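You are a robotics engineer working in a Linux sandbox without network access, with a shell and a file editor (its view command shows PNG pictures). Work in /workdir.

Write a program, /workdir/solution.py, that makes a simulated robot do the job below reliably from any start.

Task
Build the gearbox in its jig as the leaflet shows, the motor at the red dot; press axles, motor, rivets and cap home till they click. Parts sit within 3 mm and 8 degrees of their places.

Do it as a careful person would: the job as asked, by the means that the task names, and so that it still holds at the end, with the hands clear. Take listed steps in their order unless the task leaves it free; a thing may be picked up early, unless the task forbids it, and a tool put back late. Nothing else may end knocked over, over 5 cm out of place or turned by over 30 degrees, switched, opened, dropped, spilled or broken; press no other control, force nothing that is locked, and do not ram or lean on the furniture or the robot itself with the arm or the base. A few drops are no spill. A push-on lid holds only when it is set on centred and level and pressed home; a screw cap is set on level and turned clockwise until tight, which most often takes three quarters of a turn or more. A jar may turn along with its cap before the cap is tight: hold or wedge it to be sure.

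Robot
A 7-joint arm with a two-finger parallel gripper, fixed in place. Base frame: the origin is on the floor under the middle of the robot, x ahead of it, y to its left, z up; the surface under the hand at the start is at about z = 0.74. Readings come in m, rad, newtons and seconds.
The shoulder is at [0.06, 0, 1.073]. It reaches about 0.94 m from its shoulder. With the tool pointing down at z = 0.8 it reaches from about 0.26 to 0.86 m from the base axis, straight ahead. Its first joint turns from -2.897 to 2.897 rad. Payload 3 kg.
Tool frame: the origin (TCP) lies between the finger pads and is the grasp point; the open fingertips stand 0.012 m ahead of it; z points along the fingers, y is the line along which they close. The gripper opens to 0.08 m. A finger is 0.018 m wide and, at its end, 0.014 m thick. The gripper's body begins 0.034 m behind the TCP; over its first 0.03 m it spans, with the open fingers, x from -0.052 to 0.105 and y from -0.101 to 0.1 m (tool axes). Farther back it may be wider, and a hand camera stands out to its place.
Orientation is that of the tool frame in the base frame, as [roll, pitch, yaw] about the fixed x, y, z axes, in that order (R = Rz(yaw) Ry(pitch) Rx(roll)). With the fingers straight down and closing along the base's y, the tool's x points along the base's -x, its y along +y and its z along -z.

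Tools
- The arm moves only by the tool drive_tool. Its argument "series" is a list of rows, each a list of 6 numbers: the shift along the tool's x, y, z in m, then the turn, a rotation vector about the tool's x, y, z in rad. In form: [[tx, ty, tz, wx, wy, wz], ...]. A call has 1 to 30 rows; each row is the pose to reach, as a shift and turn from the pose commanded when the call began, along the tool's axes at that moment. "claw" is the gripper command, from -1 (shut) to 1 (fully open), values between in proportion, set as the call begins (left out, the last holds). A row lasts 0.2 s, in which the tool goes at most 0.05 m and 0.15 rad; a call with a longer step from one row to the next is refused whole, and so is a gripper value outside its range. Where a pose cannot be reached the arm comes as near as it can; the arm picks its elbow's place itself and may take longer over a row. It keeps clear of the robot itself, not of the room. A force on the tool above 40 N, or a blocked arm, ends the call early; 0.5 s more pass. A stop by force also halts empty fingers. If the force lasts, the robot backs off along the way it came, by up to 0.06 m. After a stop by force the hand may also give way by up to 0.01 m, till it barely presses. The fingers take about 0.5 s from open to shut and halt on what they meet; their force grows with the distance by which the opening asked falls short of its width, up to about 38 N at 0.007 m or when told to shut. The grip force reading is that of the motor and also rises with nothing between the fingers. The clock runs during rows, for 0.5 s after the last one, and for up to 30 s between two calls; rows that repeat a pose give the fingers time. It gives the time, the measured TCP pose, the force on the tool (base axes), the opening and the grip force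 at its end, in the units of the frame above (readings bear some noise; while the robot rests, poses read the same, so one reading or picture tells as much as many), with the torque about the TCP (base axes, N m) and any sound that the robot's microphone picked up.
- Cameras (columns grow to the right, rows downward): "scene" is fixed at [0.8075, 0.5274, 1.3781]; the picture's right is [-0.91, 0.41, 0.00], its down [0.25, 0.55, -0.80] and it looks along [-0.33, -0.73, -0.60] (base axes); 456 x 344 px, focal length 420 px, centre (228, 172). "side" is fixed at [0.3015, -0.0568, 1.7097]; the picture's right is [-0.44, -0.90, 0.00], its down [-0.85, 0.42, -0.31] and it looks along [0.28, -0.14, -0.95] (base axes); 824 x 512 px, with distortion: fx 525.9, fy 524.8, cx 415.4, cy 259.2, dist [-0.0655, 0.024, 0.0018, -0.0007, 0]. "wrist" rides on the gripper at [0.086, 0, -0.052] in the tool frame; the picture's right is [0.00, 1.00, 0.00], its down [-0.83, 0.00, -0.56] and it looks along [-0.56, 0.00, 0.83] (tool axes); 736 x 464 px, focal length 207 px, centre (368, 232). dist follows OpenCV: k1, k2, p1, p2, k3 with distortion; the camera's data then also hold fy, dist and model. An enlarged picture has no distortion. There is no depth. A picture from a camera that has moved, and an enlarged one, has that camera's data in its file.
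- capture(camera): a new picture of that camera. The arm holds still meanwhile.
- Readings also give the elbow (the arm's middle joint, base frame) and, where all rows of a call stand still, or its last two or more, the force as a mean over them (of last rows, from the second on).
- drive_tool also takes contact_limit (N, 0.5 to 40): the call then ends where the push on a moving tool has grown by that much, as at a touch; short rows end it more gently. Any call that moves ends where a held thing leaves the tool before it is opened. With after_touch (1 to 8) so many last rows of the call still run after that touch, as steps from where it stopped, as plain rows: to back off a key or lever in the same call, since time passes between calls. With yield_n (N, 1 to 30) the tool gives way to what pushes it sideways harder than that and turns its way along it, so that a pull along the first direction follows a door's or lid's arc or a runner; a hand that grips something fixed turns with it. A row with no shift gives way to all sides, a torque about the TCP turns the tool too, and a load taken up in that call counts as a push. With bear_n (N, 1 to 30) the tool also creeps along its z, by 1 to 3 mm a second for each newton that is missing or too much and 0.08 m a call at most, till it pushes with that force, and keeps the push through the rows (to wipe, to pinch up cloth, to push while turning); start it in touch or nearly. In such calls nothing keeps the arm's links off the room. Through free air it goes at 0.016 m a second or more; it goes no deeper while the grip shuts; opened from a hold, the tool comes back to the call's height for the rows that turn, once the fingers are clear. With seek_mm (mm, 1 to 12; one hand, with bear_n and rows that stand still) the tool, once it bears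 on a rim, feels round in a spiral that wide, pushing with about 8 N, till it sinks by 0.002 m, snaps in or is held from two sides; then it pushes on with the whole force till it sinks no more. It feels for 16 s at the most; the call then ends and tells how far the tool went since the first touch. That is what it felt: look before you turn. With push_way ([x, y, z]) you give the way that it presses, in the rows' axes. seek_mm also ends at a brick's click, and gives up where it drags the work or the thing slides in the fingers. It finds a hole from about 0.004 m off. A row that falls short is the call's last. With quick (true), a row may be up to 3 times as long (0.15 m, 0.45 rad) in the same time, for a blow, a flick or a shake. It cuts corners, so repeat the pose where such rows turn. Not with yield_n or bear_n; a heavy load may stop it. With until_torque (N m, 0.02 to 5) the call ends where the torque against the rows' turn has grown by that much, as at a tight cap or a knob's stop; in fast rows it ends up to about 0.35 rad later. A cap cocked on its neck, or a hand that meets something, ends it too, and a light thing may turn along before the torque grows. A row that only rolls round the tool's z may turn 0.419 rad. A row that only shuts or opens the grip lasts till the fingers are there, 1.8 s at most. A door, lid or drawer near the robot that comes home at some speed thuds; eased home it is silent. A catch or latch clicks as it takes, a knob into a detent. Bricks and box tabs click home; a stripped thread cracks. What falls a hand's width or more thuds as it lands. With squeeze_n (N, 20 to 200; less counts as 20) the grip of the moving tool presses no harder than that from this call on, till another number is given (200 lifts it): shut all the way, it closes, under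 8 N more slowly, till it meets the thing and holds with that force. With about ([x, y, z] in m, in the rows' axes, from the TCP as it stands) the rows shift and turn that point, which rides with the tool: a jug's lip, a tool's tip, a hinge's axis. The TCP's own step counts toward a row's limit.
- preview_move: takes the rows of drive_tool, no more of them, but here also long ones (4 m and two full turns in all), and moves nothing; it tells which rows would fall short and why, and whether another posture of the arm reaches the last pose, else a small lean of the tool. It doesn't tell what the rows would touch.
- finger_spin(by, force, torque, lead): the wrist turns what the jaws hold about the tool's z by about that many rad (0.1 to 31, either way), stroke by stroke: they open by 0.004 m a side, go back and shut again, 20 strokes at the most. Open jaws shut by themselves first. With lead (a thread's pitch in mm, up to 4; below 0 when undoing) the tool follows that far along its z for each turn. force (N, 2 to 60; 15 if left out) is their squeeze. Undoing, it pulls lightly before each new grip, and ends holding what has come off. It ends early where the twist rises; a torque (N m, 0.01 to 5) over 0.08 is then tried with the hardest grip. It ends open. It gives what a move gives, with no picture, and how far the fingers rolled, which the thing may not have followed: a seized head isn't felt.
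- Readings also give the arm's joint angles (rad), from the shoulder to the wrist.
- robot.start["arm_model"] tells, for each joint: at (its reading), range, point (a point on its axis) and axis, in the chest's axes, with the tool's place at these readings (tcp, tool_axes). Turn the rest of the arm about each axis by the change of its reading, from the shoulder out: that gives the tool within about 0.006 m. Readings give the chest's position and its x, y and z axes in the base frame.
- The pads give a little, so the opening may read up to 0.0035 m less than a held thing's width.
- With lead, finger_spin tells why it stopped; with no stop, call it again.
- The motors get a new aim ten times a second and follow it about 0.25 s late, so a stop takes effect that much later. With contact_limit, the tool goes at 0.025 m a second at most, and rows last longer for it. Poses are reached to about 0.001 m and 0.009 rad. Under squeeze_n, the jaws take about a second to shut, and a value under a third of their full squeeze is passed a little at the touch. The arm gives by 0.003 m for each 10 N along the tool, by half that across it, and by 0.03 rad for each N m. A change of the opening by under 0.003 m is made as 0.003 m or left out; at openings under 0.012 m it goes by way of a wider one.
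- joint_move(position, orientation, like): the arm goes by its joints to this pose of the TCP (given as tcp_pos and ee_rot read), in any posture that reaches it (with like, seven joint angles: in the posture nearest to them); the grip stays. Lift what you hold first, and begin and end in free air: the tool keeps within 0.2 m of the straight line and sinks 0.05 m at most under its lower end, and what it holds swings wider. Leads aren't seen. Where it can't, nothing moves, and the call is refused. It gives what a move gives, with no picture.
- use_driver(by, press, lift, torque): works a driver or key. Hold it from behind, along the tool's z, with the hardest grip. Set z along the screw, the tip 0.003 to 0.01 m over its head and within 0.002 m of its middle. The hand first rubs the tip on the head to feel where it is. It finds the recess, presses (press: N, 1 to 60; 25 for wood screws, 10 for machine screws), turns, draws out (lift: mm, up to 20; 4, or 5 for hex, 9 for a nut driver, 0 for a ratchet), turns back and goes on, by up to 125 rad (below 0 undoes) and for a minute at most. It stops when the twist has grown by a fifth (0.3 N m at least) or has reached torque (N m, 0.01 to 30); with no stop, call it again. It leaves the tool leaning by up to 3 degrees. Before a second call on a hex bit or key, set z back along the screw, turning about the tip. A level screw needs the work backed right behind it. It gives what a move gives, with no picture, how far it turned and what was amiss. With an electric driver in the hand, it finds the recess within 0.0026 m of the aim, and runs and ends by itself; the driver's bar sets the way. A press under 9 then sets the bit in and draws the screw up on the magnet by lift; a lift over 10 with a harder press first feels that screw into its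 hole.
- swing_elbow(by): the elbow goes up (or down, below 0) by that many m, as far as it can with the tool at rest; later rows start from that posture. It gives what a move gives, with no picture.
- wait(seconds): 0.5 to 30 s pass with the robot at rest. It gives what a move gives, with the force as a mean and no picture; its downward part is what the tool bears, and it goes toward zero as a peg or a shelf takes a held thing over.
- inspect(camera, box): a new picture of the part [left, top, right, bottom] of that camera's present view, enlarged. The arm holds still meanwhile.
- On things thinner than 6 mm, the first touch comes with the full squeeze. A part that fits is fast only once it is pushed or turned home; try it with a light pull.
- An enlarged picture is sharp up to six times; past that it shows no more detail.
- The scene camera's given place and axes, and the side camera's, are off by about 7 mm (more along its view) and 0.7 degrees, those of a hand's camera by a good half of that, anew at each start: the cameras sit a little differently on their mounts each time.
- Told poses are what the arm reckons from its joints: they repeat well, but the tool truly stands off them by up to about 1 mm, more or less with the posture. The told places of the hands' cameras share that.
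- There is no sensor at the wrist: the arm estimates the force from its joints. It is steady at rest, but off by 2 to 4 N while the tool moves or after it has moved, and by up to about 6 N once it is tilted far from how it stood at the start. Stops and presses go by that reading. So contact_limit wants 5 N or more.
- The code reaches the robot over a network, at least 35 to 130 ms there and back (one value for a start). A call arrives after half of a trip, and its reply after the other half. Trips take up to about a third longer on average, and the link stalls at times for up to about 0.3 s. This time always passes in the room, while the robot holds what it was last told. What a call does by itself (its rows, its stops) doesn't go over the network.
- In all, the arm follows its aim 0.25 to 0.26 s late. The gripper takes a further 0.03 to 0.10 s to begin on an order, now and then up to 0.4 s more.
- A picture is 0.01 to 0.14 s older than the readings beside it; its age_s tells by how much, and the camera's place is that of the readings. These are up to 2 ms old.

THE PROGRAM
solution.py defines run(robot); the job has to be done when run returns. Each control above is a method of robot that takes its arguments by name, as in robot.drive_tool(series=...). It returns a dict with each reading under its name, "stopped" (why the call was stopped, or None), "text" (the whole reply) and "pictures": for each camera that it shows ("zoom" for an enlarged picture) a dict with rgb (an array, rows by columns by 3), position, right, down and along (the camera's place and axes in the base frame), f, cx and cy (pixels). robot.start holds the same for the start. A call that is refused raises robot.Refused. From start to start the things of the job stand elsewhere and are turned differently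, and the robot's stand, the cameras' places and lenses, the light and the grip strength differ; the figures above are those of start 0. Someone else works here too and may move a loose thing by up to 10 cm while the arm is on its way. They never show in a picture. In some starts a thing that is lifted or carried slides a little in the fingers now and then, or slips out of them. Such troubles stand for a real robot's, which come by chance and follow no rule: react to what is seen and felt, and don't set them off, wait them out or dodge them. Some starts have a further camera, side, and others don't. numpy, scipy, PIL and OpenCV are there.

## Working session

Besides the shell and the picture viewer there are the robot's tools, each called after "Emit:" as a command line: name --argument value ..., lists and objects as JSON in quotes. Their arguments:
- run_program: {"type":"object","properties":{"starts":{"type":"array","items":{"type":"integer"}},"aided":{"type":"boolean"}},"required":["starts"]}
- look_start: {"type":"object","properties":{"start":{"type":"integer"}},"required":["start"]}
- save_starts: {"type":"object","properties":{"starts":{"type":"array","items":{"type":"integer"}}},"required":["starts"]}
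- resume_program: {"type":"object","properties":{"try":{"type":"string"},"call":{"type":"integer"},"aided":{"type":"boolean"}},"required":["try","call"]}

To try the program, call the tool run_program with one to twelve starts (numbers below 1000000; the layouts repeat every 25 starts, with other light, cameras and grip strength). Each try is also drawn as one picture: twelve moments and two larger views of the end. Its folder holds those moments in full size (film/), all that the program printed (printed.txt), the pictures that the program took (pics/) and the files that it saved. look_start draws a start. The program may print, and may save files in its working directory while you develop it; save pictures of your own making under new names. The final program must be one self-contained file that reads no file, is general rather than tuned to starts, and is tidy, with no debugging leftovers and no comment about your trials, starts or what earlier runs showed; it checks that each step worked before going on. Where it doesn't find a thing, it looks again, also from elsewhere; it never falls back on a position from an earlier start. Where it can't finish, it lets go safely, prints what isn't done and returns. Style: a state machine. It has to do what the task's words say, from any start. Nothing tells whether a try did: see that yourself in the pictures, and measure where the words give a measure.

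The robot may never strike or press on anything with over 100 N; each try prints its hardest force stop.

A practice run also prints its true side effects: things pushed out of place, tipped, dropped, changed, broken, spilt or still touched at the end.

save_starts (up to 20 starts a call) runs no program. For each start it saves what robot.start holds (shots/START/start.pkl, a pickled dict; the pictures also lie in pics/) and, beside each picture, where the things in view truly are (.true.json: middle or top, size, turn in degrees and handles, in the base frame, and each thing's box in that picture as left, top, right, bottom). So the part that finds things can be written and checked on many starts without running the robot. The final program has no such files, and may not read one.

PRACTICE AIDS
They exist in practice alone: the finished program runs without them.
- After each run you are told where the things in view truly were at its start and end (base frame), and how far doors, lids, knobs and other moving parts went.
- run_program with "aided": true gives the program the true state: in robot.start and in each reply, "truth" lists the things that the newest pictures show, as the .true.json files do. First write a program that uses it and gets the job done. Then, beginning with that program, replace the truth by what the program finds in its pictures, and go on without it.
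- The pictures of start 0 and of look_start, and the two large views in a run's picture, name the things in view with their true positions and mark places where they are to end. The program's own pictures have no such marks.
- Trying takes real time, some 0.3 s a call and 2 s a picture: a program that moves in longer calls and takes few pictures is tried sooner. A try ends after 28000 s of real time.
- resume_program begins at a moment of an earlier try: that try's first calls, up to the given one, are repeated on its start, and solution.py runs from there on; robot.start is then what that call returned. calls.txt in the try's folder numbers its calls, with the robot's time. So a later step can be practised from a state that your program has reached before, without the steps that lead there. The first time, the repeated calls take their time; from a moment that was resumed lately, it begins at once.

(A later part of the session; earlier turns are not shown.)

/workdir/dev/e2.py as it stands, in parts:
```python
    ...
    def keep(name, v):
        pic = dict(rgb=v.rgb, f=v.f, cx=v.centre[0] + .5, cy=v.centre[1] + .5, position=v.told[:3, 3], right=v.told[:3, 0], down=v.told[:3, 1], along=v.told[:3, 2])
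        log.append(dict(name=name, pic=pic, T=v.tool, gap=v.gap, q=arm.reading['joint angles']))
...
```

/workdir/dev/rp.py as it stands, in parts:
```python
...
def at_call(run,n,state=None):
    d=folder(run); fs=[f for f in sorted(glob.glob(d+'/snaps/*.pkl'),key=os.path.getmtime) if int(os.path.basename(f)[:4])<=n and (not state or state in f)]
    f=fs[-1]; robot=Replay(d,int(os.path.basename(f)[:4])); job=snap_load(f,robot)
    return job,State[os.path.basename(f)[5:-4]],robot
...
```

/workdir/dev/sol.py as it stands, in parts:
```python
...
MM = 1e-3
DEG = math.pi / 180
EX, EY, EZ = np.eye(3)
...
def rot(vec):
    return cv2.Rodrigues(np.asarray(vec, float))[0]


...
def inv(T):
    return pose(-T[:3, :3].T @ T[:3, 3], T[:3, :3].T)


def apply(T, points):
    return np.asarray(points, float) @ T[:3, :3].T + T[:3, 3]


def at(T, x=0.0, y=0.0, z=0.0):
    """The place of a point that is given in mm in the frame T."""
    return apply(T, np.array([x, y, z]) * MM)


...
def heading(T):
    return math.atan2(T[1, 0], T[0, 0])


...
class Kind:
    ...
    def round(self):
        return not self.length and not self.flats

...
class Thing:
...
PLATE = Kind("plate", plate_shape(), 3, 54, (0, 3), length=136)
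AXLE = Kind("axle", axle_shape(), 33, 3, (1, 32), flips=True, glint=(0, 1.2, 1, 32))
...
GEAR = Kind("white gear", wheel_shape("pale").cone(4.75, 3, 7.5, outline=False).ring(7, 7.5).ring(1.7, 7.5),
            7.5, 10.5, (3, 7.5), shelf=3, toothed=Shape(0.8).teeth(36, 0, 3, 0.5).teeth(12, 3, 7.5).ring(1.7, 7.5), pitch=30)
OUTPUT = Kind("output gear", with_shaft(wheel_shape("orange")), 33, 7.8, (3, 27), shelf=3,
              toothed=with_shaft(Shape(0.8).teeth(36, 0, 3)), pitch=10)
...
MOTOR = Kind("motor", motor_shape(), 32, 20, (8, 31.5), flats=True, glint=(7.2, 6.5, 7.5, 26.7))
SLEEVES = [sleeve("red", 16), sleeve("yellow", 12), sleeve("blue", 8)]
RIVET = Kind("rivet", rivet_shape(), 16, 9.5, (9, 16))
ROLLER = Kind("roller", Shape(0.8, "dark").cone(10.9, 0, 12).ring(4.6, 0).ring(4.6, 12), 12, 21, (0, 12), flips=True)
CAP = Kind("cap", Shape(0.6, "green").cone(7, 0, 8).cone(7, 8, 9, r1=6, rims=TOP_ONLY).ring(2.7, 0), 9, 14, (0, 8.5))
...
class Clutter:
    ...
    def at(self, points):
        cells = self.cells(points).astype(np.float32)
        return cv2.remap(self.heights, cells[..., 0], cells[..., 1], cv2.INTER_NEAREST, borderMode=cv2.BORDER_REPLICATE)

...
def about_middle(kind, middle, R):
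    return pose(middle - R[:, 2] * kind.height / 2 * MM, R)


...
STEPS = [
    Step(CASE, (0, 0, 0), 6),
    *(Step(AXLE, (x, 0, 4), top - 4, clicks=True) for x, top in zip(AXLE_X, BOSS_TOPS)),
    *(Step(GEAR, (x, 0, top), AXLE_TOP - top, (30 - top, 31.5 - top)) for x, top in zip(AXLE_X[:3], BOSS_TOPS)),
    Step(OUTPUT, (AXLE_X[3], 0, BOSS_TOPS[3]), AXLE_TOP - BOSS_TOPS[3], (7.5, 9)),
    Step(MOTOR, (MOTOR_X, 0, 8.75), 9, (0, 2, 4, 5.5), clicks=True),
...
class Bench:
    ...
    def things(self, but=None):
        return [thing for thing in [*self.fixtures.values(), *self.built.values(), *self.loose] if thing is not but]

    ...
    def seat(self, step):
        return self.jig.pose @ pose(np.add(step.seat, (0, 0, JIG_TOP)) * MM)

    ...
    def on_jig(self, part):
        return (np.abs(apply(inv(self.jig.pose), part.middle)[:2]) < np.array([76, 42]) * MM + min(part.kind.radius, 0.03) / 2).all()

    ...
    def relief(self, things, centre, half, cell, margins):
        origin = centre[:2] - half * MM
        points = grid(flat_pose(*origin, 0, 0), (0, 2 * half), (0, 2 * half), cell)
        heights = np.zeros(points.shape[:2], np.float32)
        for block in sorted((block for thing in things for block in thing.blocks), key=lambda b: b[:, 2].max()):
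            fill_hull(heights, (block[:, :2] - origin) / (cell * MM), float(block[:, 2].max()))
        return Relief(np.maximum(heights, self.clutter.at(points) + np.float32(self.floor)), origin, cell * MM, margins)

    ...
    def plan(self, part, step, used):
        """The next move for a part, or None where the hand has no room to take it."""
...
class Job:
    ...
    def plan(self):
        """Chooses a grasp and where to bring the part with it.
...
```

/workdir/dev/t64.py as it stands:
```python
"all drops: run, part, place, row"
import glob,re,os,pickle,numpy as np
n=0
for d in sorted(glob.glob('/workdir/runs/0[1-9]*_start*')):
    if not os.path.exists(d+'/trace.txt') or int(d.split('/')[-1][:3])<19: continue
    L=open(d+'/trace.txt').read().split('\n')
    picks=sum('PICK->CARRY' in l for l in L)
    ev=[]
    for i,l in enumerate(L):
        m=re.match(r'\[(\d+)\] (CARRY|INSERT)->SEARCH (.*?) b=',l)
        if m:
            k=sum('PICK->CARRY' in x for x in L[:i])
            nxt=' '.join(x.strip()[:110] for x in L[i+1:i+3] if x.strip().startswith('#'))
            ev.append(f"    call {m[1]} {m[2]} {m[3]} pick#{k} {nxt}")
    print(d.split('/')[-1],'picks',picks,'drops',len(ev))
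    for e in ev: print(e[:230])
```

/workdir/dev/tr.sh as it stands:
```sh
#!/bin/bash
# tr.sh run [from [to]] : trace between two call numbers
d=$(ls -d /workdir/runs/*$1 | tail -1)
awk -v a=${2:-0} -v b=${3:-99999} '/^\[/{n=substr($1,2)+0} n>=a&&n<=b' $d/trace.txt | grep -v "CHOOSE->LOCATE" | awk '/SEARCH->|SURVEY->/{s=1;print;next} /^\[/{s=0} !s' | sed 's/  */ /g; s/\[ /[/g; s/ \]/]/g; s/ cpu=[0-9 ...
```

View /workdir/m.png

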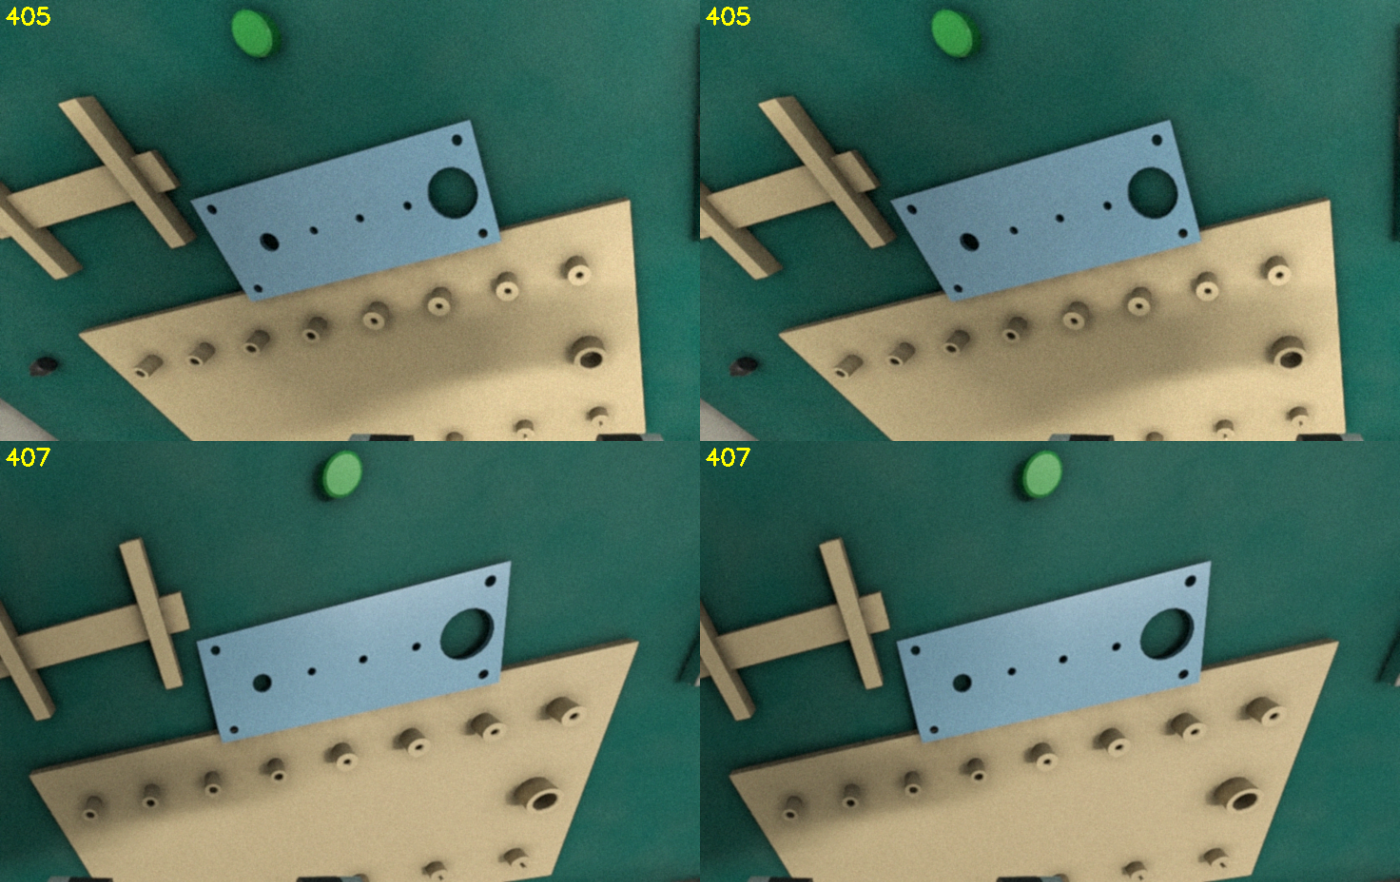

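```bash
cd /workdir && W=190 dev/tr.sh 047_start401 257 350 | head -90; grep -n -i "force\|above 40" runs/047_start408/trace.txt | cut -c1-200 | head; python dev/t64.py 2>&1 | tail -30 | cut -c1-200
```

```text
[257] LOCATE->PLAN motor b=[-211.25 38.07 7.77] t90 t=450
 identify motor score=0.73 d=[-0.29 -0.08 0.56] tilt=90
[261] PLAN->PICK motor b=[-211.25 38.07 7.77] t90 goal=holder cost=7.3 w=20.0 rough=False tilt 34->56 lift=0.0 mid=[-1.81 -0. 11.5] t=450
[261] PICK->CARRY motor b=[-211.25 38.07 7.77] t90 gap=18.6 t=466
 fit motor met=0.81 d=[1.16 -0.92 0.55] r=[-0.2 -0.65 0.24]
[268] CARRY->ALIGN motor b=[-211.25 38.07 7.77] t90 t=471
[269] ALIGN->INSERT motor b=[-125.18 -2.53 42.99] t0 t=474
 register met=0.82 d=[0.3 1.24 0.79] r=-0.00
 hand 0.58 0.65 0.65 0.65 d=[0.74 0.04 0.63] r=[0.07 0.7 -0.09] met=0.58
[272] INSERT->ALIGN motor b=[-125.18 -2.53 42.99] t0 t=482
 #273 ['contact_limit=7'] row 6: the force on the tool p=[622.4 464.2 780.2] F=[3. -2. 3.] 
 #274 [] p=[622.6 463.8 779.9] F=[4. -1. 8.] 
 #275 [] p=[622.7 463.3 779.9] F=[5. -2. 10.] 
 #276 [] p=[623. 463.1 779.7] F=[4. -2. 12.] 
[278] ALIGN->INSERT motor b=[-124.54 -3.64 36.15] t0 t=484
 register met=0.81 d=[0.7 1.2 0.71] r=-0.05
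 hand 0.63 0.65 0.64 0.64 d=[0.41 -0.01 -0.01] r=[0.15 1.2 -0.2] met=0.63
[281] INSERT->ALIGN motor b=[-124.54 -3.64 36.15] t0 t=491
 #282 ['contact_limit=7'] row 6: the force on the tool p=[622.3 463.2 780.1] F=[2. -2. 3.] 
 #283 [] p=[622.4 463.3 780.] F=[3. -3. 8.] 
 #284 [] p=[622.4 463.1 779.9] F=[2. -2. 12.] 
[286] ALIGN->INSERT motor b=[-124.95 -3.15 35.97] t0 t=494
 register met=0.82 d=[0.62 1.25 0.53] r=0.05
 hand 0.63 0.69 0.66 0.69 d=[0.11 0.03 0.36] r=[0.21 1.14 -0.24] met=0.63
[289] INSERT->ALIGN motor b=[-124.95 -3.15 35.97] t0 t=501
 #290 ['contact_limit=7'] row 6: the force on the tool p=[622.8 464.7 780.7] F=[3. -3. 4.] 
 #291 [] p=[622.9 464.3 780.5] F=[4. -2. 8.] 
 #292 [] p=[623. 463.8 780.3] F=[4. -3. 12.] 
[294] ALIGN->INSERT motor b=[-125.4 -2.51 36.7] t0 t=503
 register met=0.83 d=[0.84 1.16 0.59] r=0.02
 hand 0.67 0.65 0.71 0.70 d=[0.35 -0. -0.19] r=[-0.03 0.51 -0.08] met=0.67
[297] INSERT->ALIGN motor b=[-125.4 -2.51 36.7] t0 t=510
 #298 ['contact_limit=7'] row 6: the force on the tool p=[622. 464.7 780.7] F=[4. -5. 3.] 
 #299 [] p=[622.1 464.3 780.5] F=[4. -3. 8.] 
 #300 [] p=[622.3 464. 780.5] F=[4. -4. 12.] 
[302] ALIGN->INSERT motor b=[-125.16 -3.29 36.59] t0 t=513
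 register met=0.82 d=[0.47 1.24 0.74] r=-0.01
 hand 0.66 0.73 0.72 0.72 d=[-0.04 0.02 0.34] r=[0.13 0.68 -0.13] met=0.66
[305] INSERT->ALIGN motor b=[-125.16 -3.29 36.59] t0 t=520
 #306 ['contact_limit=7'] row 6: the force on the tool p=[623.1 463.2 780.6] F=[2. -4. 4.] 
 #307 [] p=[623. 463. 780.5] F=[3. -3. 8.] 
 #308 [] p=[623.1 462.7 780.3] F=[2. -4. 13.] 
[310] ALIGN->INSERT motor b=[-124.23 -3.47 35.8] t0 t=522
 register met=0.81 d=[0.67 1.24 0.72] r=0.01
 hand 0.63 0.67 0.66 0.69 d=[-0.02 0.03 0.32] r=[0.14 0.83 -0.22] met=0.63
[313] INSERT->ALIGN motor b=[-124.23 -3.47 35.8] t0 t=529
 #314 ['contact_limit=7'] row 6: the force on the tool p=[623.5 464.3 781.1] F=[1. -3. 5.] 
 #315 [] p=[623.4 464. 780.8] F=[2. -3. 10.] 
 #316 [] p=[623.5 463.7 780.6] F=[1. -4. 14.] 
 #317 [] p=[623.7 464. 780.9] F=[1. -5. 7.] 
[318] ALIGN->INSERT motor b=[-124.32 -1.5 35.8] t0 t=532
 register met=0.80 d=[0.54 1.02 0.57] r=-0.01
 hand 0.65 0.67 0.66 0.68 d=[0.28 0.03 0.34] r=[0.03 1.63 -0.14] met=0.65
[321] INSERT->WITHDRAW motor b=[-124.32 -1.5 35.8] t0 t=537
 #322 ['contact_limit=7'] row 6: the force on the tool p=[621.5 463.4 781.4] F=[2. -1. 3.] 
 #323 [] p=[621.8 463.1 781.1] F=[3. 0. 8.] 
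 #324 [] p=[621.9 462.8 781.2] F=[4. -1. 12.] 
[325] WITHDRAW->CARRY motor b=[-125.15 -4.48 53.15] t0 t=539
[326] CARRY->INSERT motor b=[-125.15 -4.48 53.15] t0 t=544
[327] INSERT->RELEASE motor b=[-125.15 -4.48 53.15] t0 t=546
[328] RELEASE->LOCATE motor b=[-196.65 -248.51 17.88] t0 t=549
[330] LOCATE->PLAN motor b=[-191.59 -235.09 8.78] t89 t=554
 identify motor score=0.64 d=[13.07 5.9 -9.1] tilt=89
[334] PLAN->PICK motor b=[-191.59 -235.09 8.78] t89 goal=seat cost=6.2 w=20.0 rough=False tilt 30->59 lift=5.5 mid=[-10.7 -0. 17.71] t=554
[334] PICK->CARRY motor b=[-191.59 -235.09 8.78] t89 gap=18.6 t=574
 fit motor met=0.75 d=[0.01 0.07 -0.4] r=[-0.35 1.03 0.]
[342] CARRY->ALIGN motor b=[-191.59 -235.09 8.78] t89 t=588
 #345 joint_move None q=[0.59 0.15 0.03 2.19 0. 0.8 -0.01]
[346] ALIGN->CARRY motor b=[-324.63 -100.24 51.34] t10 seat[3.36 18.8 9.92] t=588
 register met=0.74 d=[0.82 0.26 0.12] r=0.03
 hand 0.61 0.72 0.73 0.72 d=[2.05 0.03 1.39] r=[-2.04 9.4 1.1] met=0.70
[348] CARRY->ALIGN motor b=[-324.63 -100.24 51.34] t10 seat[3.36 18.8 9.92] t=593
[349] ALIGN->INSERT motor b=[-329.04 -101.05 51.1] t0 seat[1.28 18.55 0.34] t=595
 register met=0.78 d=[0.9 0.2 0.19] r=0.01
 hand 0.77 0.77 0.77 0.77 d=[0.59 -0.04 -0.46] r=[-0.17 -0.04 0.13] met=0.77
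 #352 [] p=[396.9 551.5 808.9] F=[1. -7. 16.] 
124:    #179 ['contact_limit=7'] row 4: the force on the tool   p=[621.2  56.  803. ] F=[-1.  0.  1.] 
304:    #374 ['claw=-1.0'] row 1: the force on the tool   p=[ 520.8 -390.2  762.4] F=[ 1. -0.  1.] 
405:    #522 ['contact_limit=7'] row 7: the force on the tool   p=[593.6  27.4 801.1] F=[ 2.  0. -1.] 
043_start318 picks 30 drops 0
043_start319 picks 32 drops 3
    call 250 CARRY motor pick#11 #251 [] row 9: the held thing left th  p=[544.9 203.2 807.1] F=[ 1. -1. -2.]
    call 414 CARRY rivet pick#18 #415 [] row 9: the held thing left th  p=[477.7   2.3 776.7] F=[ 0. -1. -1.]
    call 492 CARRY plate pick#21 #493 [] row 4: the held thing left th  p=[ 469.5 -135.   857.6] F=[-1.  1. -3.]
043_start323 picks 28 drops 2
    call 339 CARRY red sleeve pick#12 #340 [] row 25: the held thing left t  p=[485.2 205.2 780.4] F=[-4.  3.  4.]
    call 521 CARRY rivet pick#20 #522 [] row 10: the held thing left t  p=[560.2 -48.2 829.7] F=[0. 0. 0.]
044_start309 picks 24 drops 2
    call 406 CARRY output gear pick#5 #407 [] row 7: the held thing left th  p=[671.9 -15.7 794.9] F=[1. 1. 1.]
    call 768 CARRY rivet pick#21 #770 [] row 8: the held thing left th thud p=[591.7 -92.1 948.8] F=[ 2. -0.  2.] #771 joint_move None q=[-0.04  0.15 -0.02  2.19  0.01  0.81 -0.  ]
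045_start317 picks 15 drops 1
    call 613 CARRY rivet pick#8 #614 [] row 14: the held thing left t  p=[564.4 -21.1 806. ] F=[ 2. -1.  0.]
046_start317 picks 13 drops 1
    call 473 CARRY red sleeve pick#3 #474 [] row 10: the held thing left t  p=[498.1 176.3 774.3] F=[ 1. -1.  1.]
047_start400 picks 24 drops 0
047_start401 picks 38 drops 3
    call 715 CARRY rivet pick#25 #716 [] row 19: the held thing left t  p=[465.7 321.2 777.2] F=[ 1. -2.  2.]
    call 868 CARRY rivet pick#31 #869 [] row 16: the held thing left t  p=[421.2 386.9 777.1] F=[ 3. -3.  3.]
    call 929 CARRY rivet pick#34 #930 [] row 17: the held thing left t  p=[512.9 389.2 804.4] F=[ 2. -2.  2.]
047_start402 picks 26 drops 1
    call 257 CARRY motor pick#11 #258 [] row 7: the held thing left th  p=[ 518.5 -441.7  806.7] F=[-1. -0. -2.]
047_start403 picks 16 drops 1
    call 383 CARRY plate pick#16 #384 [] row 9: the held thing left th  p=[588.3 358.1 799.7] F=[-1.  1.  0.]
047_start405 picks 31 drops 0
047_start408 picks 25 drops 0
047_start422 picks 26 drops 0
047_start424 picks 29 drops 2
    call 33 CARRY case pick#1 #34 [] row 12: the held thing left t  p=[620.4 -51.9 804. ] F=[-1. -1.  0.]
    call 64 CARRY case pick#2 
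```

```bash
cd /workdir/dev && python fv.py 047_start401 269:ALIGN 286:ALIGN 349:ALIGN 2>&1 | tail -5; W=200 ./tr.sh 047_start408 365 378 | head -20
```

```text
    register met=0.82 d=[0.617 1.252 0.526] r=0.05
    hand 0.63 0.69 0.66 0.69 d=[0.105 0.026 0.361] r=[ 0.21   1.144 -0.24 ] met=0.63
[349] ALIGN->INSERT motor b=[-329.036 -101.051   51.096] t0 seat[ 1.281 18.553  0.34 ] q3=0.14 cpu=0.5 t=595
    register met=0.78 d=[0.902 0.201 0.187] r=0.01
    hand 0.77 0.77 0.77 0.77 d=[ 0.593 -0.037 -0.46 ] r=[-0.173 -0.039  0.131] met=0.77
[368] PLAN->PICK rivet b=[209.83 -207.79 4.93] t90 goal=aside cost=12.2 w=15.7 rough=True tilt 16->16 lift=6.4 mid=[2.12 -0.89 9.66] t=643
[368] PICK->LOCATE rivet b=[209.83 -207.79 4.93] t90 gap=21.8 t=656
 fit rivet met=0.93 d=[-0.24 0.16 0.21] r=[0.07 0.09 0.04]
 #374 ['claw=-1.0'] row 1: the force on the tool p=[520.8 -390.2 762.4] F=[1. -0. 1.] 
[376] LOCATE->PLAN rivet b=[206.71 -202.9 5.32] t90 t=661
 identify rivet score=0.84 d=[4.94 3.06 0.39] tilt=90
```

View /workdir/m.png

```text
read_image /workdir/m.png failed: ret.returncode=1, ret.stderr=b'convert: the picture is 1860x19159 pixels; each side may be at most 4096\n'
```

```bash
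cd /workdir/dev && cat fv.py; cat pv.py; python pv.py 047_start401 270 271 280 351
```

```text
"fv.py run call[:STATE]...: replays that state offline and draws every fit"
from rp import *
ims=[]; rec=[]; base=sol.fit_pose
def hook(views,kind,T,spread,widths,others=(),**k):
    R,met=base(views,kind,T,spread,widths,others,**k)
    if not sol._quiet[0]: rec.append((views,kind,R,met,others))
    return R,met
sol.fit_pose=hook; ib=sol.identify
def hook2(kind,centre,views,others,*a,**k):
    s,T=ib(kind,centre,views,others,*a,**k); rec.append((views,kind,T,s,[o.solid for o in others])); return s,T
sol.identify=hook2
def draw(v,kind,T,met,others,label):
    g=min(3.5,200/np.percentile(v.rgb,96)); im=np.uint8(np.clip(v.rgb[:,:,::-1]*g,0,255)).copy()
    p,px,n=seen_edges(v,kind.shape,T,others)
    for u in px: cv2.circle(im,(int(round(u[0]*16)),int(round(u[1]*16))),12,(255,0,255),-1,cv2.LINE_AA,4)
    cv2.putText(im,f'{label} {kind.name} {met:.2f}',(5,25),0,0.8,(0,255,255),2); return im
if __name__=='__main__':
    for a in sys.argv[2:]:
        n,_,s=a.partition(':'); rec=[]; job,st,robot=at_call(sys.argv[1],int(n),s or None)
        try: traced(job,st,robot,False)
        except Exception as e: print('stopped',repr(e))
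        show_log()
        for views,kind,T,met,others in rec:
            for v in views: ims.append(draw(v,kind,T,met,others,a))
    tile(ims,3 if len(ims)>4 or len(ims)==3 else 2,w=int(os.environ.get('PW',620)))
"pv.py run call...: the pictures of these calls (or the next picture after), brightened"
from rp import *
d=folder(sys.argv[1]); R=Replay(d,0); ims=[]
for n in map(int,sys.argv[2:]):
    k=min(k for k in R.files if k>=n); im=cv2.imread(R.files[k]); g=min(3,190/np.percentile(im,95))
    im=np.uint8(np.clip(im*g,0,255)); cv2.putText(im,str(k),(5,25),0,0.8,(0,255,255),2); ims.append(im)
tile(ims,min(3,len(ims)) if len(ims)!=4 else 2,w=560 if len(ims)>4 else 700)
```

View /workdir/m.png

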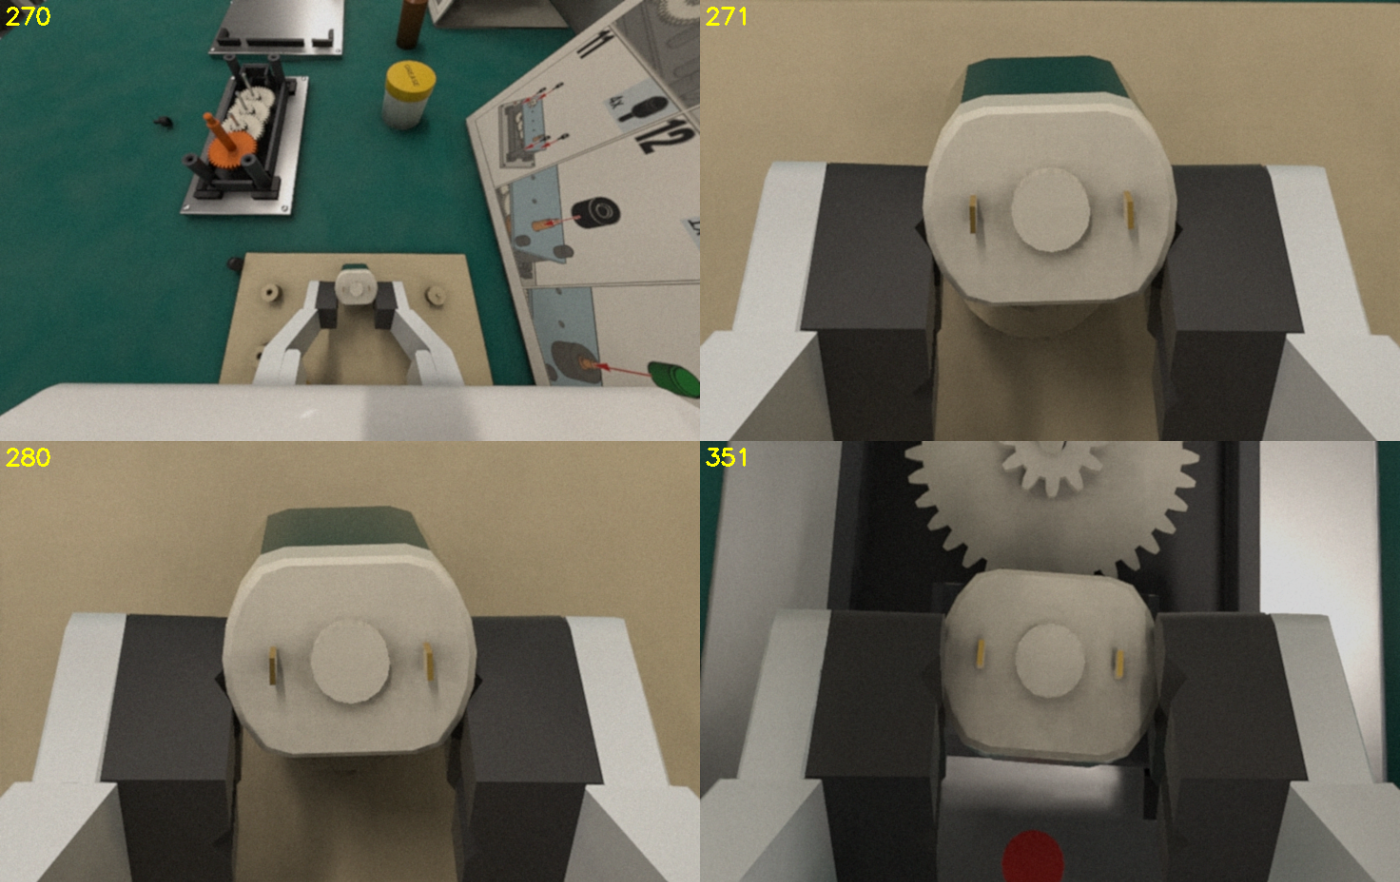

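```bash
cd /workdir && cat src/c_models.py | sed -n 1,180p | cut -c1-170
```

```text
# ---------------------------------------------------------------- the kit (sizes in mm)

AXLE_X = (-30, -6, 18, 42)
BOSS_TOPS = (10, 14, 18, 22)
POSTS = ((-60.5, -21), (-60.5, 21), (60.5, -21), (60.5, 21))
MOTOR_X = -53
AXLE_CUPS = [(-126 + 36 * i, -58) for i in range(4)]
RIVET_CUPS = [(18 + 36 * i, -58) for i in range(4)]
GEAR_PEGS = [(-125 + 50 * i, 55) for i in range(4)]
MOTOR_RING = (-125, -2)
JIG_TOP = 8
RED_DOT = (-82.7, 0, JIG_TOP)
LEAFLET_LEAN = 28 * DEG
SIDES = (-1, 1)
TOP_ONLY, BOTTOM_ONLY, NO_RIMS = (False, True), (True, False), (False, False)
MIRROR = ("pale", "beige", "mat", "dark")


def board_shape():
    shape = Shape(2.0, "beige").box((-155, 155), (-85, 85), (0, 6))
    for place in AXLE_CUPS:
        shape.cone(5.5, 6, 17, *place).ring(2.36, 17, *place)
    for place in RIVET_CUPS:
        shape.cone(4.4, 6, 18, *place).ring(2.4, 18, *place)
    for place in GEAR_PEGS:
        shape.cone(5.8, 6, 14, *place)
    return shape.paint("beige", "dark").cone(9.4, 6, 17, *MOTOR_RING).ring(6.4, 17, *MOTOR_RING)


def jig_shape():
    shape = Shape(2.0, "pale").box((-87.5, 87.5), (-45.5, 45.5), (0, 8))
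    shape.paint("red").cone(4, 7, 8, RED_DOT[0], rims=TOP_ONLY, outline=False).paint("dark", "pale")
    for x, y in itertools.product(SIDES, SIDES):
        for chamfer, zs, rims in ((0, (8, 12), BOTTOM_ONLY), (2, (12, 14), TOP_ONLY)):
            shape.box((54.4 * x, 75.4 * x), ((27.4 + chamfer) * y, 34.4 * y), zs, rims=rims)
            shape.box(((68.4 + chamfer) * x, 75.4 * x), (13.4 * y, 34.4 * y), zs, rims=rims)
    return shape


def case_shape():
    shape = Shape(1.5, "dark").box((-68, 68), (-27, 27), (0, 4))
    shape.box((65.2, 68), (-16, 16), (4, 14), rims=TOP_ONLY)
    shape.box((-64.7, -61), (-10.3, 10.3), (4, 25), rims=TOP_ONLY, uprights=())
    for side in SIDES:
        shape.box((-55, 55), (24.2 * side, 27 * side), (4, 14), rims=TOP_ONLY)
        shape.box((-61, -48), (10.3 * side, 13 * side), (4, 25), rims=TOP_ONLY)
    for place in POSTS:
        shape.cone(5.5, 4, 34, *place).ring(3.1, 34, *place)
    for x, top in zip(AXLE_X, BOSS_TOPS):
        shape.cone(4.1, 4, top, x).ring(2.45, top, x)
    return shape


def plate_shape():
    shape = Shape(1.5, "sky").box((-68, 68), (-27, 27), (0, 3)).ring(11.63, 3, -52).ring(4.76, 3, AXLE_X[3])
    for place in POSTS:
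        shape.ring(2.36, 3, *place)
    for x in AXLE_X[:3]:
        shape.ring(2.03, 3, x)
    return shape


def rest_shape():
    shape = Shape(1.5, "beige").box((-48, 48), (-8, 8), (0, 9))
    for side in SIDES:
        shape.box((30.5 * side, 38.5 * side), (-32, 32), (0, 9))
    return shape


def wheel_shape(colour):
    return Shape(0.8, colour).cone(16.75, 0, 3, outline=False).cone(19, 0, 3, outline=False)


def with_shaft(shape):
    return shape.cone(3.9, 3, 27).cone(2.5, 27, 33)


def axle_shape():
    shape = Shape(0.6, "pale", "thin").cone(0.8, 0, 0.7, r1=1.5).cone(1.5, 32.3, 33, r1=0.8)
    return shape.paint(*MIRROR).cone(1.5, 0.7, 32.3, rims=NO_RIMS)


def motor_shape():
    shape = Shape(0.7, "pale").barrel(10.1, 7.2, 26.7, 31.7).cone(3, 31.7, 33.3)
    for side in SIDES:
        for x in SIDES:
            shape.line((x, 6 * side, 31.9), (x, 6 * side, 34.7))
    shape.paint(*MIRROR).barrel(10.1, 7.2, 7.2, 26.7, rims=BOTTOM_ONLY)
    return shape.paint("brass", "yellow").cone(5.6, 0, 4.9, rims=NO_RIMS)


def rivet_shape():
    shape = Shape(0.5, "dark").cone(1.05, 0, 0.8, r1=1.85, rims=BOTTOM_ONLY).cone(1.85, 0.8, 9, rims=NO_RIMS)
    return shape.cone(4.95, 9, 15).cone(4.95, 15, 16, r1=3.95, rims=TOP_ONLY)


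@dataclass(eq=False)
class Kind:
    """A sort of thing. Its z points up in the gearbox, from its underside."""
    name: str
    shape: Shape
    height: float = 0.0
    width: float = 0.0      # between the pads
    band: tuple = ()        # the stretch of z that the pads may hold
    length: float = 0.0     # of the flat sides that the pads hold; 0 for a small part
    shelf: float = 0.0      # the top of a wheel that the fingers must stay above
    flips: bool = False     # alike at both ends
    flats: bool = False     # a small part that is not round
    glint: tuple = ()       # the pale streak on a mirror-like part that lies: its x upward, half its width, its ends
    toothed: Shape = None   # a gear's shape with its teeth
    pitch: float = 0.0      # the turn in degrees after which the teeth repeat

    @property
    def round(self):
        return not self.length and not self.flats

    @property
    def tipping(self):
        """The tilt from which it still falls back onto its underside."""
        return math.atan2(self.shape.corners[:, 0].max() / MM, self.height / (5 if self.shelf else 2))

    @cached_property
    def radius(self):
        """Of the ball about its middle that holds it, in m."""
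        return float(np.linalg.norm(self.shape.corners - EZ * self.height / 2 * MM, axis=1).max())


@dataclass(eq=False)
class Thing:
    kind: Kind
    pose: np.ndarray
    score: float = 1.0      # how sure it is that it is there

    @property
    def middle(self):
        return at(self.pose, z=self.kind.height / 2)

    @property
    def solid(self):
        return self.kind.shape, self.pose

    @property
    def blocks(self):
        return [apply(self.pose, block) for block in self.kind.shape.blocks]

    def hides(self, points, eye):
        return self.kind.shape.hides(apply(inv(self.pose), points), apply(inv(self.pose), eye))


def sleeve(colour, height):
    shape = Shape(0.5, colour).cone(5, 0, height).ring(2.7, 0).ring(2.7, height)
    return Kind(colour + " sleeve", shape, height, 9.6, (0, height), flips=True)


BOARD, JIG, REST = Kind("board", board_shape()), Kind("jig", jig_shape()), Kind("plate rest", rest_shape())
POT = Kind("grease pot", Shape(1.5, "pale", "dark").cone(21, 0, 32, rims=BOTTOM_ONLY).paint("yellow").cone(22, 32, 42), 42)
CASE = Kind("case", case_shape(), 34, 54, (1, 14), length=110)
POST = Kind("post", Shape().cone(5.5, 25, 34), 34, 11, (25, 34), shelf=25)
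PLATE = Kind("plate", plate_shape(), 3, 54, (0, 3), length=136)
AXLE = Kind("axle", axle_shape(), 33, 3, (1, 32), flips=True, glint=(0, 1.2, 1, 32))
GUARD = Kind("room round an axle", Shape().cone(3, 0, 34.5))
GEAR = Kind("white gear", wheel_shape("pale").cone(4.75, 3, 7.5, outline=False).ring(7, 7.5).ring(1.7, 7.5),
            7.5, 10.5, (3, 7.5), shelf=3, toothed=Shape(0.8).teeth(36, 0, 3, 0.5).teeth(12, 3, 7.5).ring(1.7, 7.5), pitch=30)
OUTPUT = Kind("output gear", with_shaft(wheel_shape("orange")), 33, 7.8, (3, 27), shelf=3,
              toothed=with_shaft(Shape(0.8).teeth(36, 0, 3)), pitch=10)
WHEEL = Kind("wheel", GEAR.shape, 7.5, 35, (0, 3))
MOTOR = Kind("motor", motor_shape(), 32, 20, (8, 31.5), flats=True, glint=(7.2, 6.5, 7.5, 26.7))
SLEEVES = [sleeve("red", 16), sleeve("yellow", 12), sleeve("blue", 8)]
RIVET = Kind("rivet", rivet_shape(), 16, 9.5, (9, 16))
ROLLER = Kind("roller", Shape(0.8, "dark").cone(10.9, 0, 12).ring(4.6, 0).ring(4.6, 12), 12, 21, (0, 12), flips=True)
CAP = Kind("cap", Shape(0.6, "green").cone(7, 0, 8).cone(7, 8, 9, r1=6, rims=TOP_ONLY).ring(2.7, 0), 9, 14, (0, 8.5))

# A finger, with x outward from its pad and y toward its tip: what it hides, and the edges that show best.
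FINGER = Shape().box((0, 14.5), (-6.5, 11.5), (-9, 9)).prism([(8, -6), (12, -40), (28, -40), (28, -20), (15, -5)], -11, 11)
PALM = Shape().box((-53, 22), (-104, 104), (-100, -34))
```

```bash
cd /workdir && cat src/e_arm.py | sed -n 75,230p | cut -c1-170; cat dev/rp.py
```

```text
            step = np.linalg.solve(J @ J.transpose(0, 2, 1) + 1e-4 * np.eye(6), J @ miss[..., None])[..., 0]
            q[:, free] += step / np.maximum(1, np.abs(step).max(1, keepdims=True) / 0.4)
            q[:, 3] = np.maximum(q[:, 3], 0.5)
        middle = self.limits.mean(1)
        q = middle + wrap(q - middle)
        room = np.minimum(q - self.limits[:, 0], self.limits[:, 1] - q).min(1)
        room = np.minimum(room, q[:, 3] - 0.55)
        return q, np.where(np.linalg.norm(miss, axis=1) < 1e-3, room, -1.0)


class Arm:
    """Moves the tool through poses in the base frame and keeps track of the pose that it aims at."""

    def __init__(self, robot):
        self.robot = robot
        self.joints = Kinematics(robot.start)
        self.reading = robot.start
        self.aim = self.pose
        self.doubt = 1.0        # the aim's variance as a share of one reading's
        self.asked = self.gap   # the opening that was last asked for
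        self.clicked = False    # whether a part has snapped in since this was last cleared
        self.popped = False     # whether a part has come out of its snap since then
        self.blocked = False    # whether the last call ended with a link of the arm against something

    @property
    def pose(self):
        return pose(self.reading["tcp_pos"], Rotation.from_euler("xyz", self.reading["ee_rot"]).as_matrix())

    @property
    def gap(self):
        return self.reading["finger_gap"]

    def drive(self, poses, gap=None, loaded=False, **options):
        """One call through the poses; tells why it was stopped, if it was."""
        steps = [inv(self.aim) @ T for T in poses]
        if gap is not None:
            self.asked = gap
            options["claw"] = float(np.clip(gap / 0.04 - 1, -1, 1))
        self.reading = self.robot.drive_tool(series=[[*S[:3, 3], *rotvec(S)] for S in steps], **options)
        for sound in re.findall("snap|click|pop", str(self.reading.get("heard"))):
            self.popped |= sound == "pop" and not self.clicked
            self.clicked = sound != "pop"
        stopped, now = self.reading["stopped"], self.pose
        self.blocked = "blocked" in str(stopped)
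        pressed = loaded or "contact_limit" in options
        self.doubt += (distance(self.aim[:3, 3], poses[-1][:3, 3]) / 0.22) ** 2
        if not stopped and not pressed and self.off(poses[-1]) > 1:
            stopped = "fell short"
        if stopped:
            self.aim, self.doubt = now, 2.0
        elif pressed:
            self.aim = poses[-1]
        else:
            share = self.doubt / (self.doubt + 1)
            error = np.r_[now[:3, 3] - poses[-1][:3, 3], rotvec(now @ inv(poses[-1]))]
            self.aim, self.doubt = nudged(poses[-1], share * error), share + 0.03
        return stopped

    def off(self, T):
        """How far the tool stands from a pose, as a share of what is usual at most."""
        now = self.pose
        return max(distance(now[:3, 3], T[:3, 3]) / (3 * MM), np.linalg.norm(rotvec(now @ inv(T))) / (1.5 * DEG))

    def follow(self, poses, **options):
        poses = [T for a, b in zip([self.aim, *poses], poses) for T in line_between(a, b, 0.045)]
        while poses:
            turned = np.cumsum([np.linalg.norm(rotvec(inv(a) @ b)) for a, b in zip([self.aim] + poses, poses)])
            count = min(30, int((turned < 2.8).sum()))
            stopped = self.drive(poses[:count], **options)
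            if stopped:
                return stopped
            poses = line_between(self.aim, poses[count], 0.045) + poses[count + 1:] if poses[count:] else []
        return None

    def path(self, goals, speed=0.04):
        """Evenly timed poses from the present aim through the goals, setting off and arriving gently."""
        stations = [self.aim, *goals]
        q = self.joints.solve(stations)[0]
        q[0] = self.reading["joint angles"]
        knots = []
        for T, angles in zip(stations, q):
            yaw, lean = yaw_and_lean(T)
            unwound = angles[0] + angles[2] - angles[6]
            offset = T[:3, 3] - self.joints.shoulder
            knots.append([math.hypot(*offset[:2]), self.joints.bearing(T[:3, 3]), offset[2],
                          unwound + wrap(yaw - unwound), *lean[:2]])
        knots = np.array(knots)
        change = np.diff(knots, axis=0)
        shift = np.hypot(np.hypot(change[:, 0], change[:, 2]), change[:, 1] * np.maximum(knots[1:, 0], knots[:-1, 0]))
        turn = np.abs(change[:, 3]) + np.linalg.norm(change[:, 4:], axis=1)
        rows = np.maximum(np.maximum(shift / speed, turn / 0.135), 1e-3)
        times = np.r_[0, np.cumsum(rows)]
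        count = math.ceil(times[-1])
        even = np.linspace(0, times[-1], count + 1)
        eased = np.convolve(np.r_[0, even, times[-1], times[-1]], [0.25, 0.5, 0.25], "valid")
        poses = []
        for t in eased:
            reach, bearing, height, yaw, *lean = (np.interp(t, times, column) for column in knots.T)
            poses.append(pose(self.joints.shoulder + reach * direction(bearing) + height * EZ, tool_axes(yaw, (*lean, 0))))
        return poses

    def move(self, *goals, speed=0.04, rest=0, **options):
        poses = self.path(goals, speed)
        return self.follow(poses + poses[-1:] * rest, **options)

    def creep(self, goal, limit=8.0, step=1.0 * MM):
        """Goes straight to a pose in short rows; stops at a touch."""
        return self.follow(line_between(self.aim, goal, step), contact_limit=limit)

    @property
    def contorted(self):
        """Whether the elbow has swung far out or the wrist has flipped over."""
        q = self.reading["joint angles"]
        return abs(q[2]) > 1.1 or q[5] < 0.05 and abs(q[4]) > 1.1

    @property
    def wrist_bend(self):
        """The turn of the tool that would straighten a wrist which is bent backward."""
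        q = np.array([self.reading["joint angles"]])
        return self.joints.forward(q)[3][0, 5] * max(-q[0, 5], 0.0)

    def unwind(self, T):
        """Goes to a pose by the joints, into the usual posture. Tells whether it could."""
        try:
            self.reading = self.robot.joint_move(position=T[:3, 3].tolist(), like=self.joints.solve([T])[0][0].tolist(),
                                                 orientation=Rotation.from_matrix(T[:3, :3]).as_euler("xyz").tolist())
        except self.robot.Refused:
            return False
        self.aim, self.doubt = self.pose, 2.0
        return not self.reading["stopped"]

    def press(self, force, travel):
        """Presses down till it clicks, has gone so far or bears with the force; then takes the load off.

        Under a load the tool gives way upward and outward, so the aim goes down and inward.
        """
        start, top, unloaded = self.aim, self.pose[2, 3], self.reading["force"][2]
        inward = -direction(self.joints.bearing(start[:3, 3]))
        depth = sunk = 0.0
        for _ in range(9):
            missing = force - (self.reading["force"][2] - unloaded)
            if missing < 1.5 or self.clicked or sunk > travel:
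                break
            depths = depth + min(0.35 * missing, 4.0) * MM * np.array([0.3, 0.65, 1, 1])
            if self.drive([moved(start, 0.25 * (d - sunk) * inward - d * EZ) for d in depths], loaded=True):
                return top - self.pose[2, 3]
            depth, sunk = depths[-1], top - self.pose[2, 3]
        self.drive([moved(start, -sunk * EZ)] * 2, loaded=True)
        return sunk

    def grip(self, gap):
        return self.drive([self.aim], gap=gap, loaded=True)
"offline replay: job,state,robot = at_call('015_start0', n) loads the last snapshot at or before call n"
from mt import *
import sol,glob,os,time,truth
from sol import _LOG,snap_load,traced
class Replay:
    class Refused(Exception): pass
    def __init__(s,d,n):
        s.d,s.n,s.t=d,n,0; s.log=pickle.load(open(d+'/log.pkl','rb'))
        ks=[k for k in sorted(s.log) if s.log[k][0]=='inspect']; fs=sorted(glob.glob(d+'/pics/*_zoom.png'),key=lambda f:int(os.path.basename(f).split('_')[0])); s.files=dict(zip(ks[::-1],fs[::-1])) if len(fs)>len(ks) else dict(zip(ks,fs))
        if os.path.exists(d+'/start.pkl'): s.start=pickle.load(open(d+'/start.pkl','rb'))
    def reply(s,n):
        name,kw,r=s.log[n]; r=dict(r)
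        if r.get('pictures'): r['pictures']={c:{**p,'rgb':cv2.imread(s.files[n])[:,:,::-1].copy()} for c,p in r['pictures'].items()}
        return name,r
    def __getattr__(s,name):
        def call(**kw):
            while True:
                s.n+=1; nm,r=s.reply(s.n)
                if nm==name: s.t=r.get('time',s.t); return r
                if name=='drive_tool':
                    s.n-=1; return s.reply(max(k for k in s.log if k<=s.n and s.log[k][0]==name))[1]
        return call
def folder(run): return sorted(glob.glob(f'/workdir/runs/*{run}'))[-1]
def at_call(run,n,state=None):
    d=folder(run); fs=[f for f in sorted(glob.glob(d+'/snaps/*.pkl'),key=os.path.getmtime) if int(os.path.basename(f)[:4])<=n and (not state or state in f)]
    f=fs[-1]; robot=Replay(d,int(os.path.basename(f)[:4])); job=snap_load(f,robot)
    return job,State[os.path.basename(f)[5:-4]],robot
def view_at(job,robot,n):
    "the picture of call n with the job's calibration"
    job.arm.reading=robot.reply(max(k for k in robot.log if k<=n and robot.log[k][0]=='drive_tool'))[1]
    v=job.eyes.adopt(View(robot.reply(n)[1]['pictures']['zoom']))
    return job.bench.clutter.mark(v) if job.bench else v
def pics_after(robot,n,count): return [k for k in sorted(robot.log) if k>n and robot.log[k][0]=='inspect'][:count]
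def show_log():
    print('\n'.join(_LOG)); _LOG.clear()
```

```bash
cd /workdir/dev && cat > t107.py <<'EOF'
"how often a part that rests at a random place near the fixtures has no plan"
from rp import *
run,call,N=sys.argv[1],int(sys.argv[2]),int(sys.argv[3])
job,_,_=at_call(run,call,'LOCATE'); b=job.bench; rng=np.random.default_rng(int(call))
b.loose=[p for p in b.loose if p.kind is not PLATE]
rel=b.relief(b.things(),at(b.field,-100,-100),400,1,(0.1,))
H=rel.maps[0]
def height(P):
    c=((P[:,:2]-rel.origin)/rel.cell+0.5).astype(int); return H[c[:,1],c[:,0]]
cases=[(AXLE,90),(GEAR,0),(GEAR,180),(OUTPUT,0),(OUTPUT,117),(MOTOR,90),(SLEEVES[0],90),(SLEEVES[2],0),(RIVET,90),(RIVET,180),(ROLLER,0),(ROLLER,90),(CAP,0),(CAP,180),(CAP,90),(PLATE,0),(PLATE,180)]
for kind,tilt in cases[int(sys.argv[4])::2]:
    bad=[];n=0;t0=time.time()
    while n<N:
        xy=rng.uniform((-400,-220),(150,80)); spot=at(b.field,*xy)
        T=about_middle(kind,spot,rot(EZ*rng.uniform(0,6.28))@rot(EY*tilt*DEG))
        P=apply(T,np.vstack([kind.shape.corners,kind.shape.points if hasattr(kind.shape,'points') and kind.length else kind.shape.corners]))
        if kind.length: P=apply(T,np.array([(x,y,0) for x in range(-68,69,4) for y in range(-27,28,3)])*MM)
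        h=height(np.vstack([P,spot]))
        if np.ptp(h)>0.2*MM or h.max()>b.floor+9*MM: continue
        T[2,3]+=h.max()-apply(T,kind.shape.corners)[:,2].min(); p=Thing(kind,T)
        if b.on_jig(p): continue
        n+=1; b.loose.append(p)
        step=next(s for s in STEPS if s.kind is kind); keep=b.built; b.built={s:keep.get(s) or Thing(s.kind,b.seat(s)) for s in STEPS[:STEPS.index(step)]}
        m=b.plan(p,step,Counter()); b.loose.remove(p); b.built=keep
        if not m: bad.append((*np.round(xy).astype(int).tolist(),int(heading(inv(b.field)@T)/DEG)))
    print(kind.name,tilt,f'{len(bad)}/{N}',bad[:8],f'{time.time()-t0:.0f}s',flush=True)
EOF
(timeout 560 python t107.py 047_start403 372 40 0 > /tmp/a0.txt 2>&1 &) ; timeout 560 python t107.py 047_start403 372 40 1 > /tmp/a1.txt 2>&1; sleep 5; cat /tmp/a0.txt /tmp/a1.txt
```

```text
axle 90 2/40 [(140, -127, 40), (-209, 75, 40)] 41s
white gear 180 0/40 [] 57s
output gear 117 0/40 [] 45s
red sleeve 90 1/40 [(-169, 48, 40)] 92s
rivet 90 0/40 [] 22s
roller 0 0/40 [] 40s
cap 0 0/40 [] 29s
cap 90 0/40 [] 98s
plate 180 3/40 [(-279, -191, -10), (-188, 34, -90), (-279, -186, 170)] 17s
white gear 0 0/40 [] 11s
output gear 0 0/40 [] 63s
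motor 90 0/40 [] 35s
blue sleeve 0 0/40 [] 28s
rivet 180 0/40 [] 46s
roller 90 0/40 [] 218s
cap 180 0/40 [] 75s
plate 0 4/40 [(-397, 68, 65), (-279, -191, 169), (-188, 34, 89), (-279, -186, -9)] 10s
```

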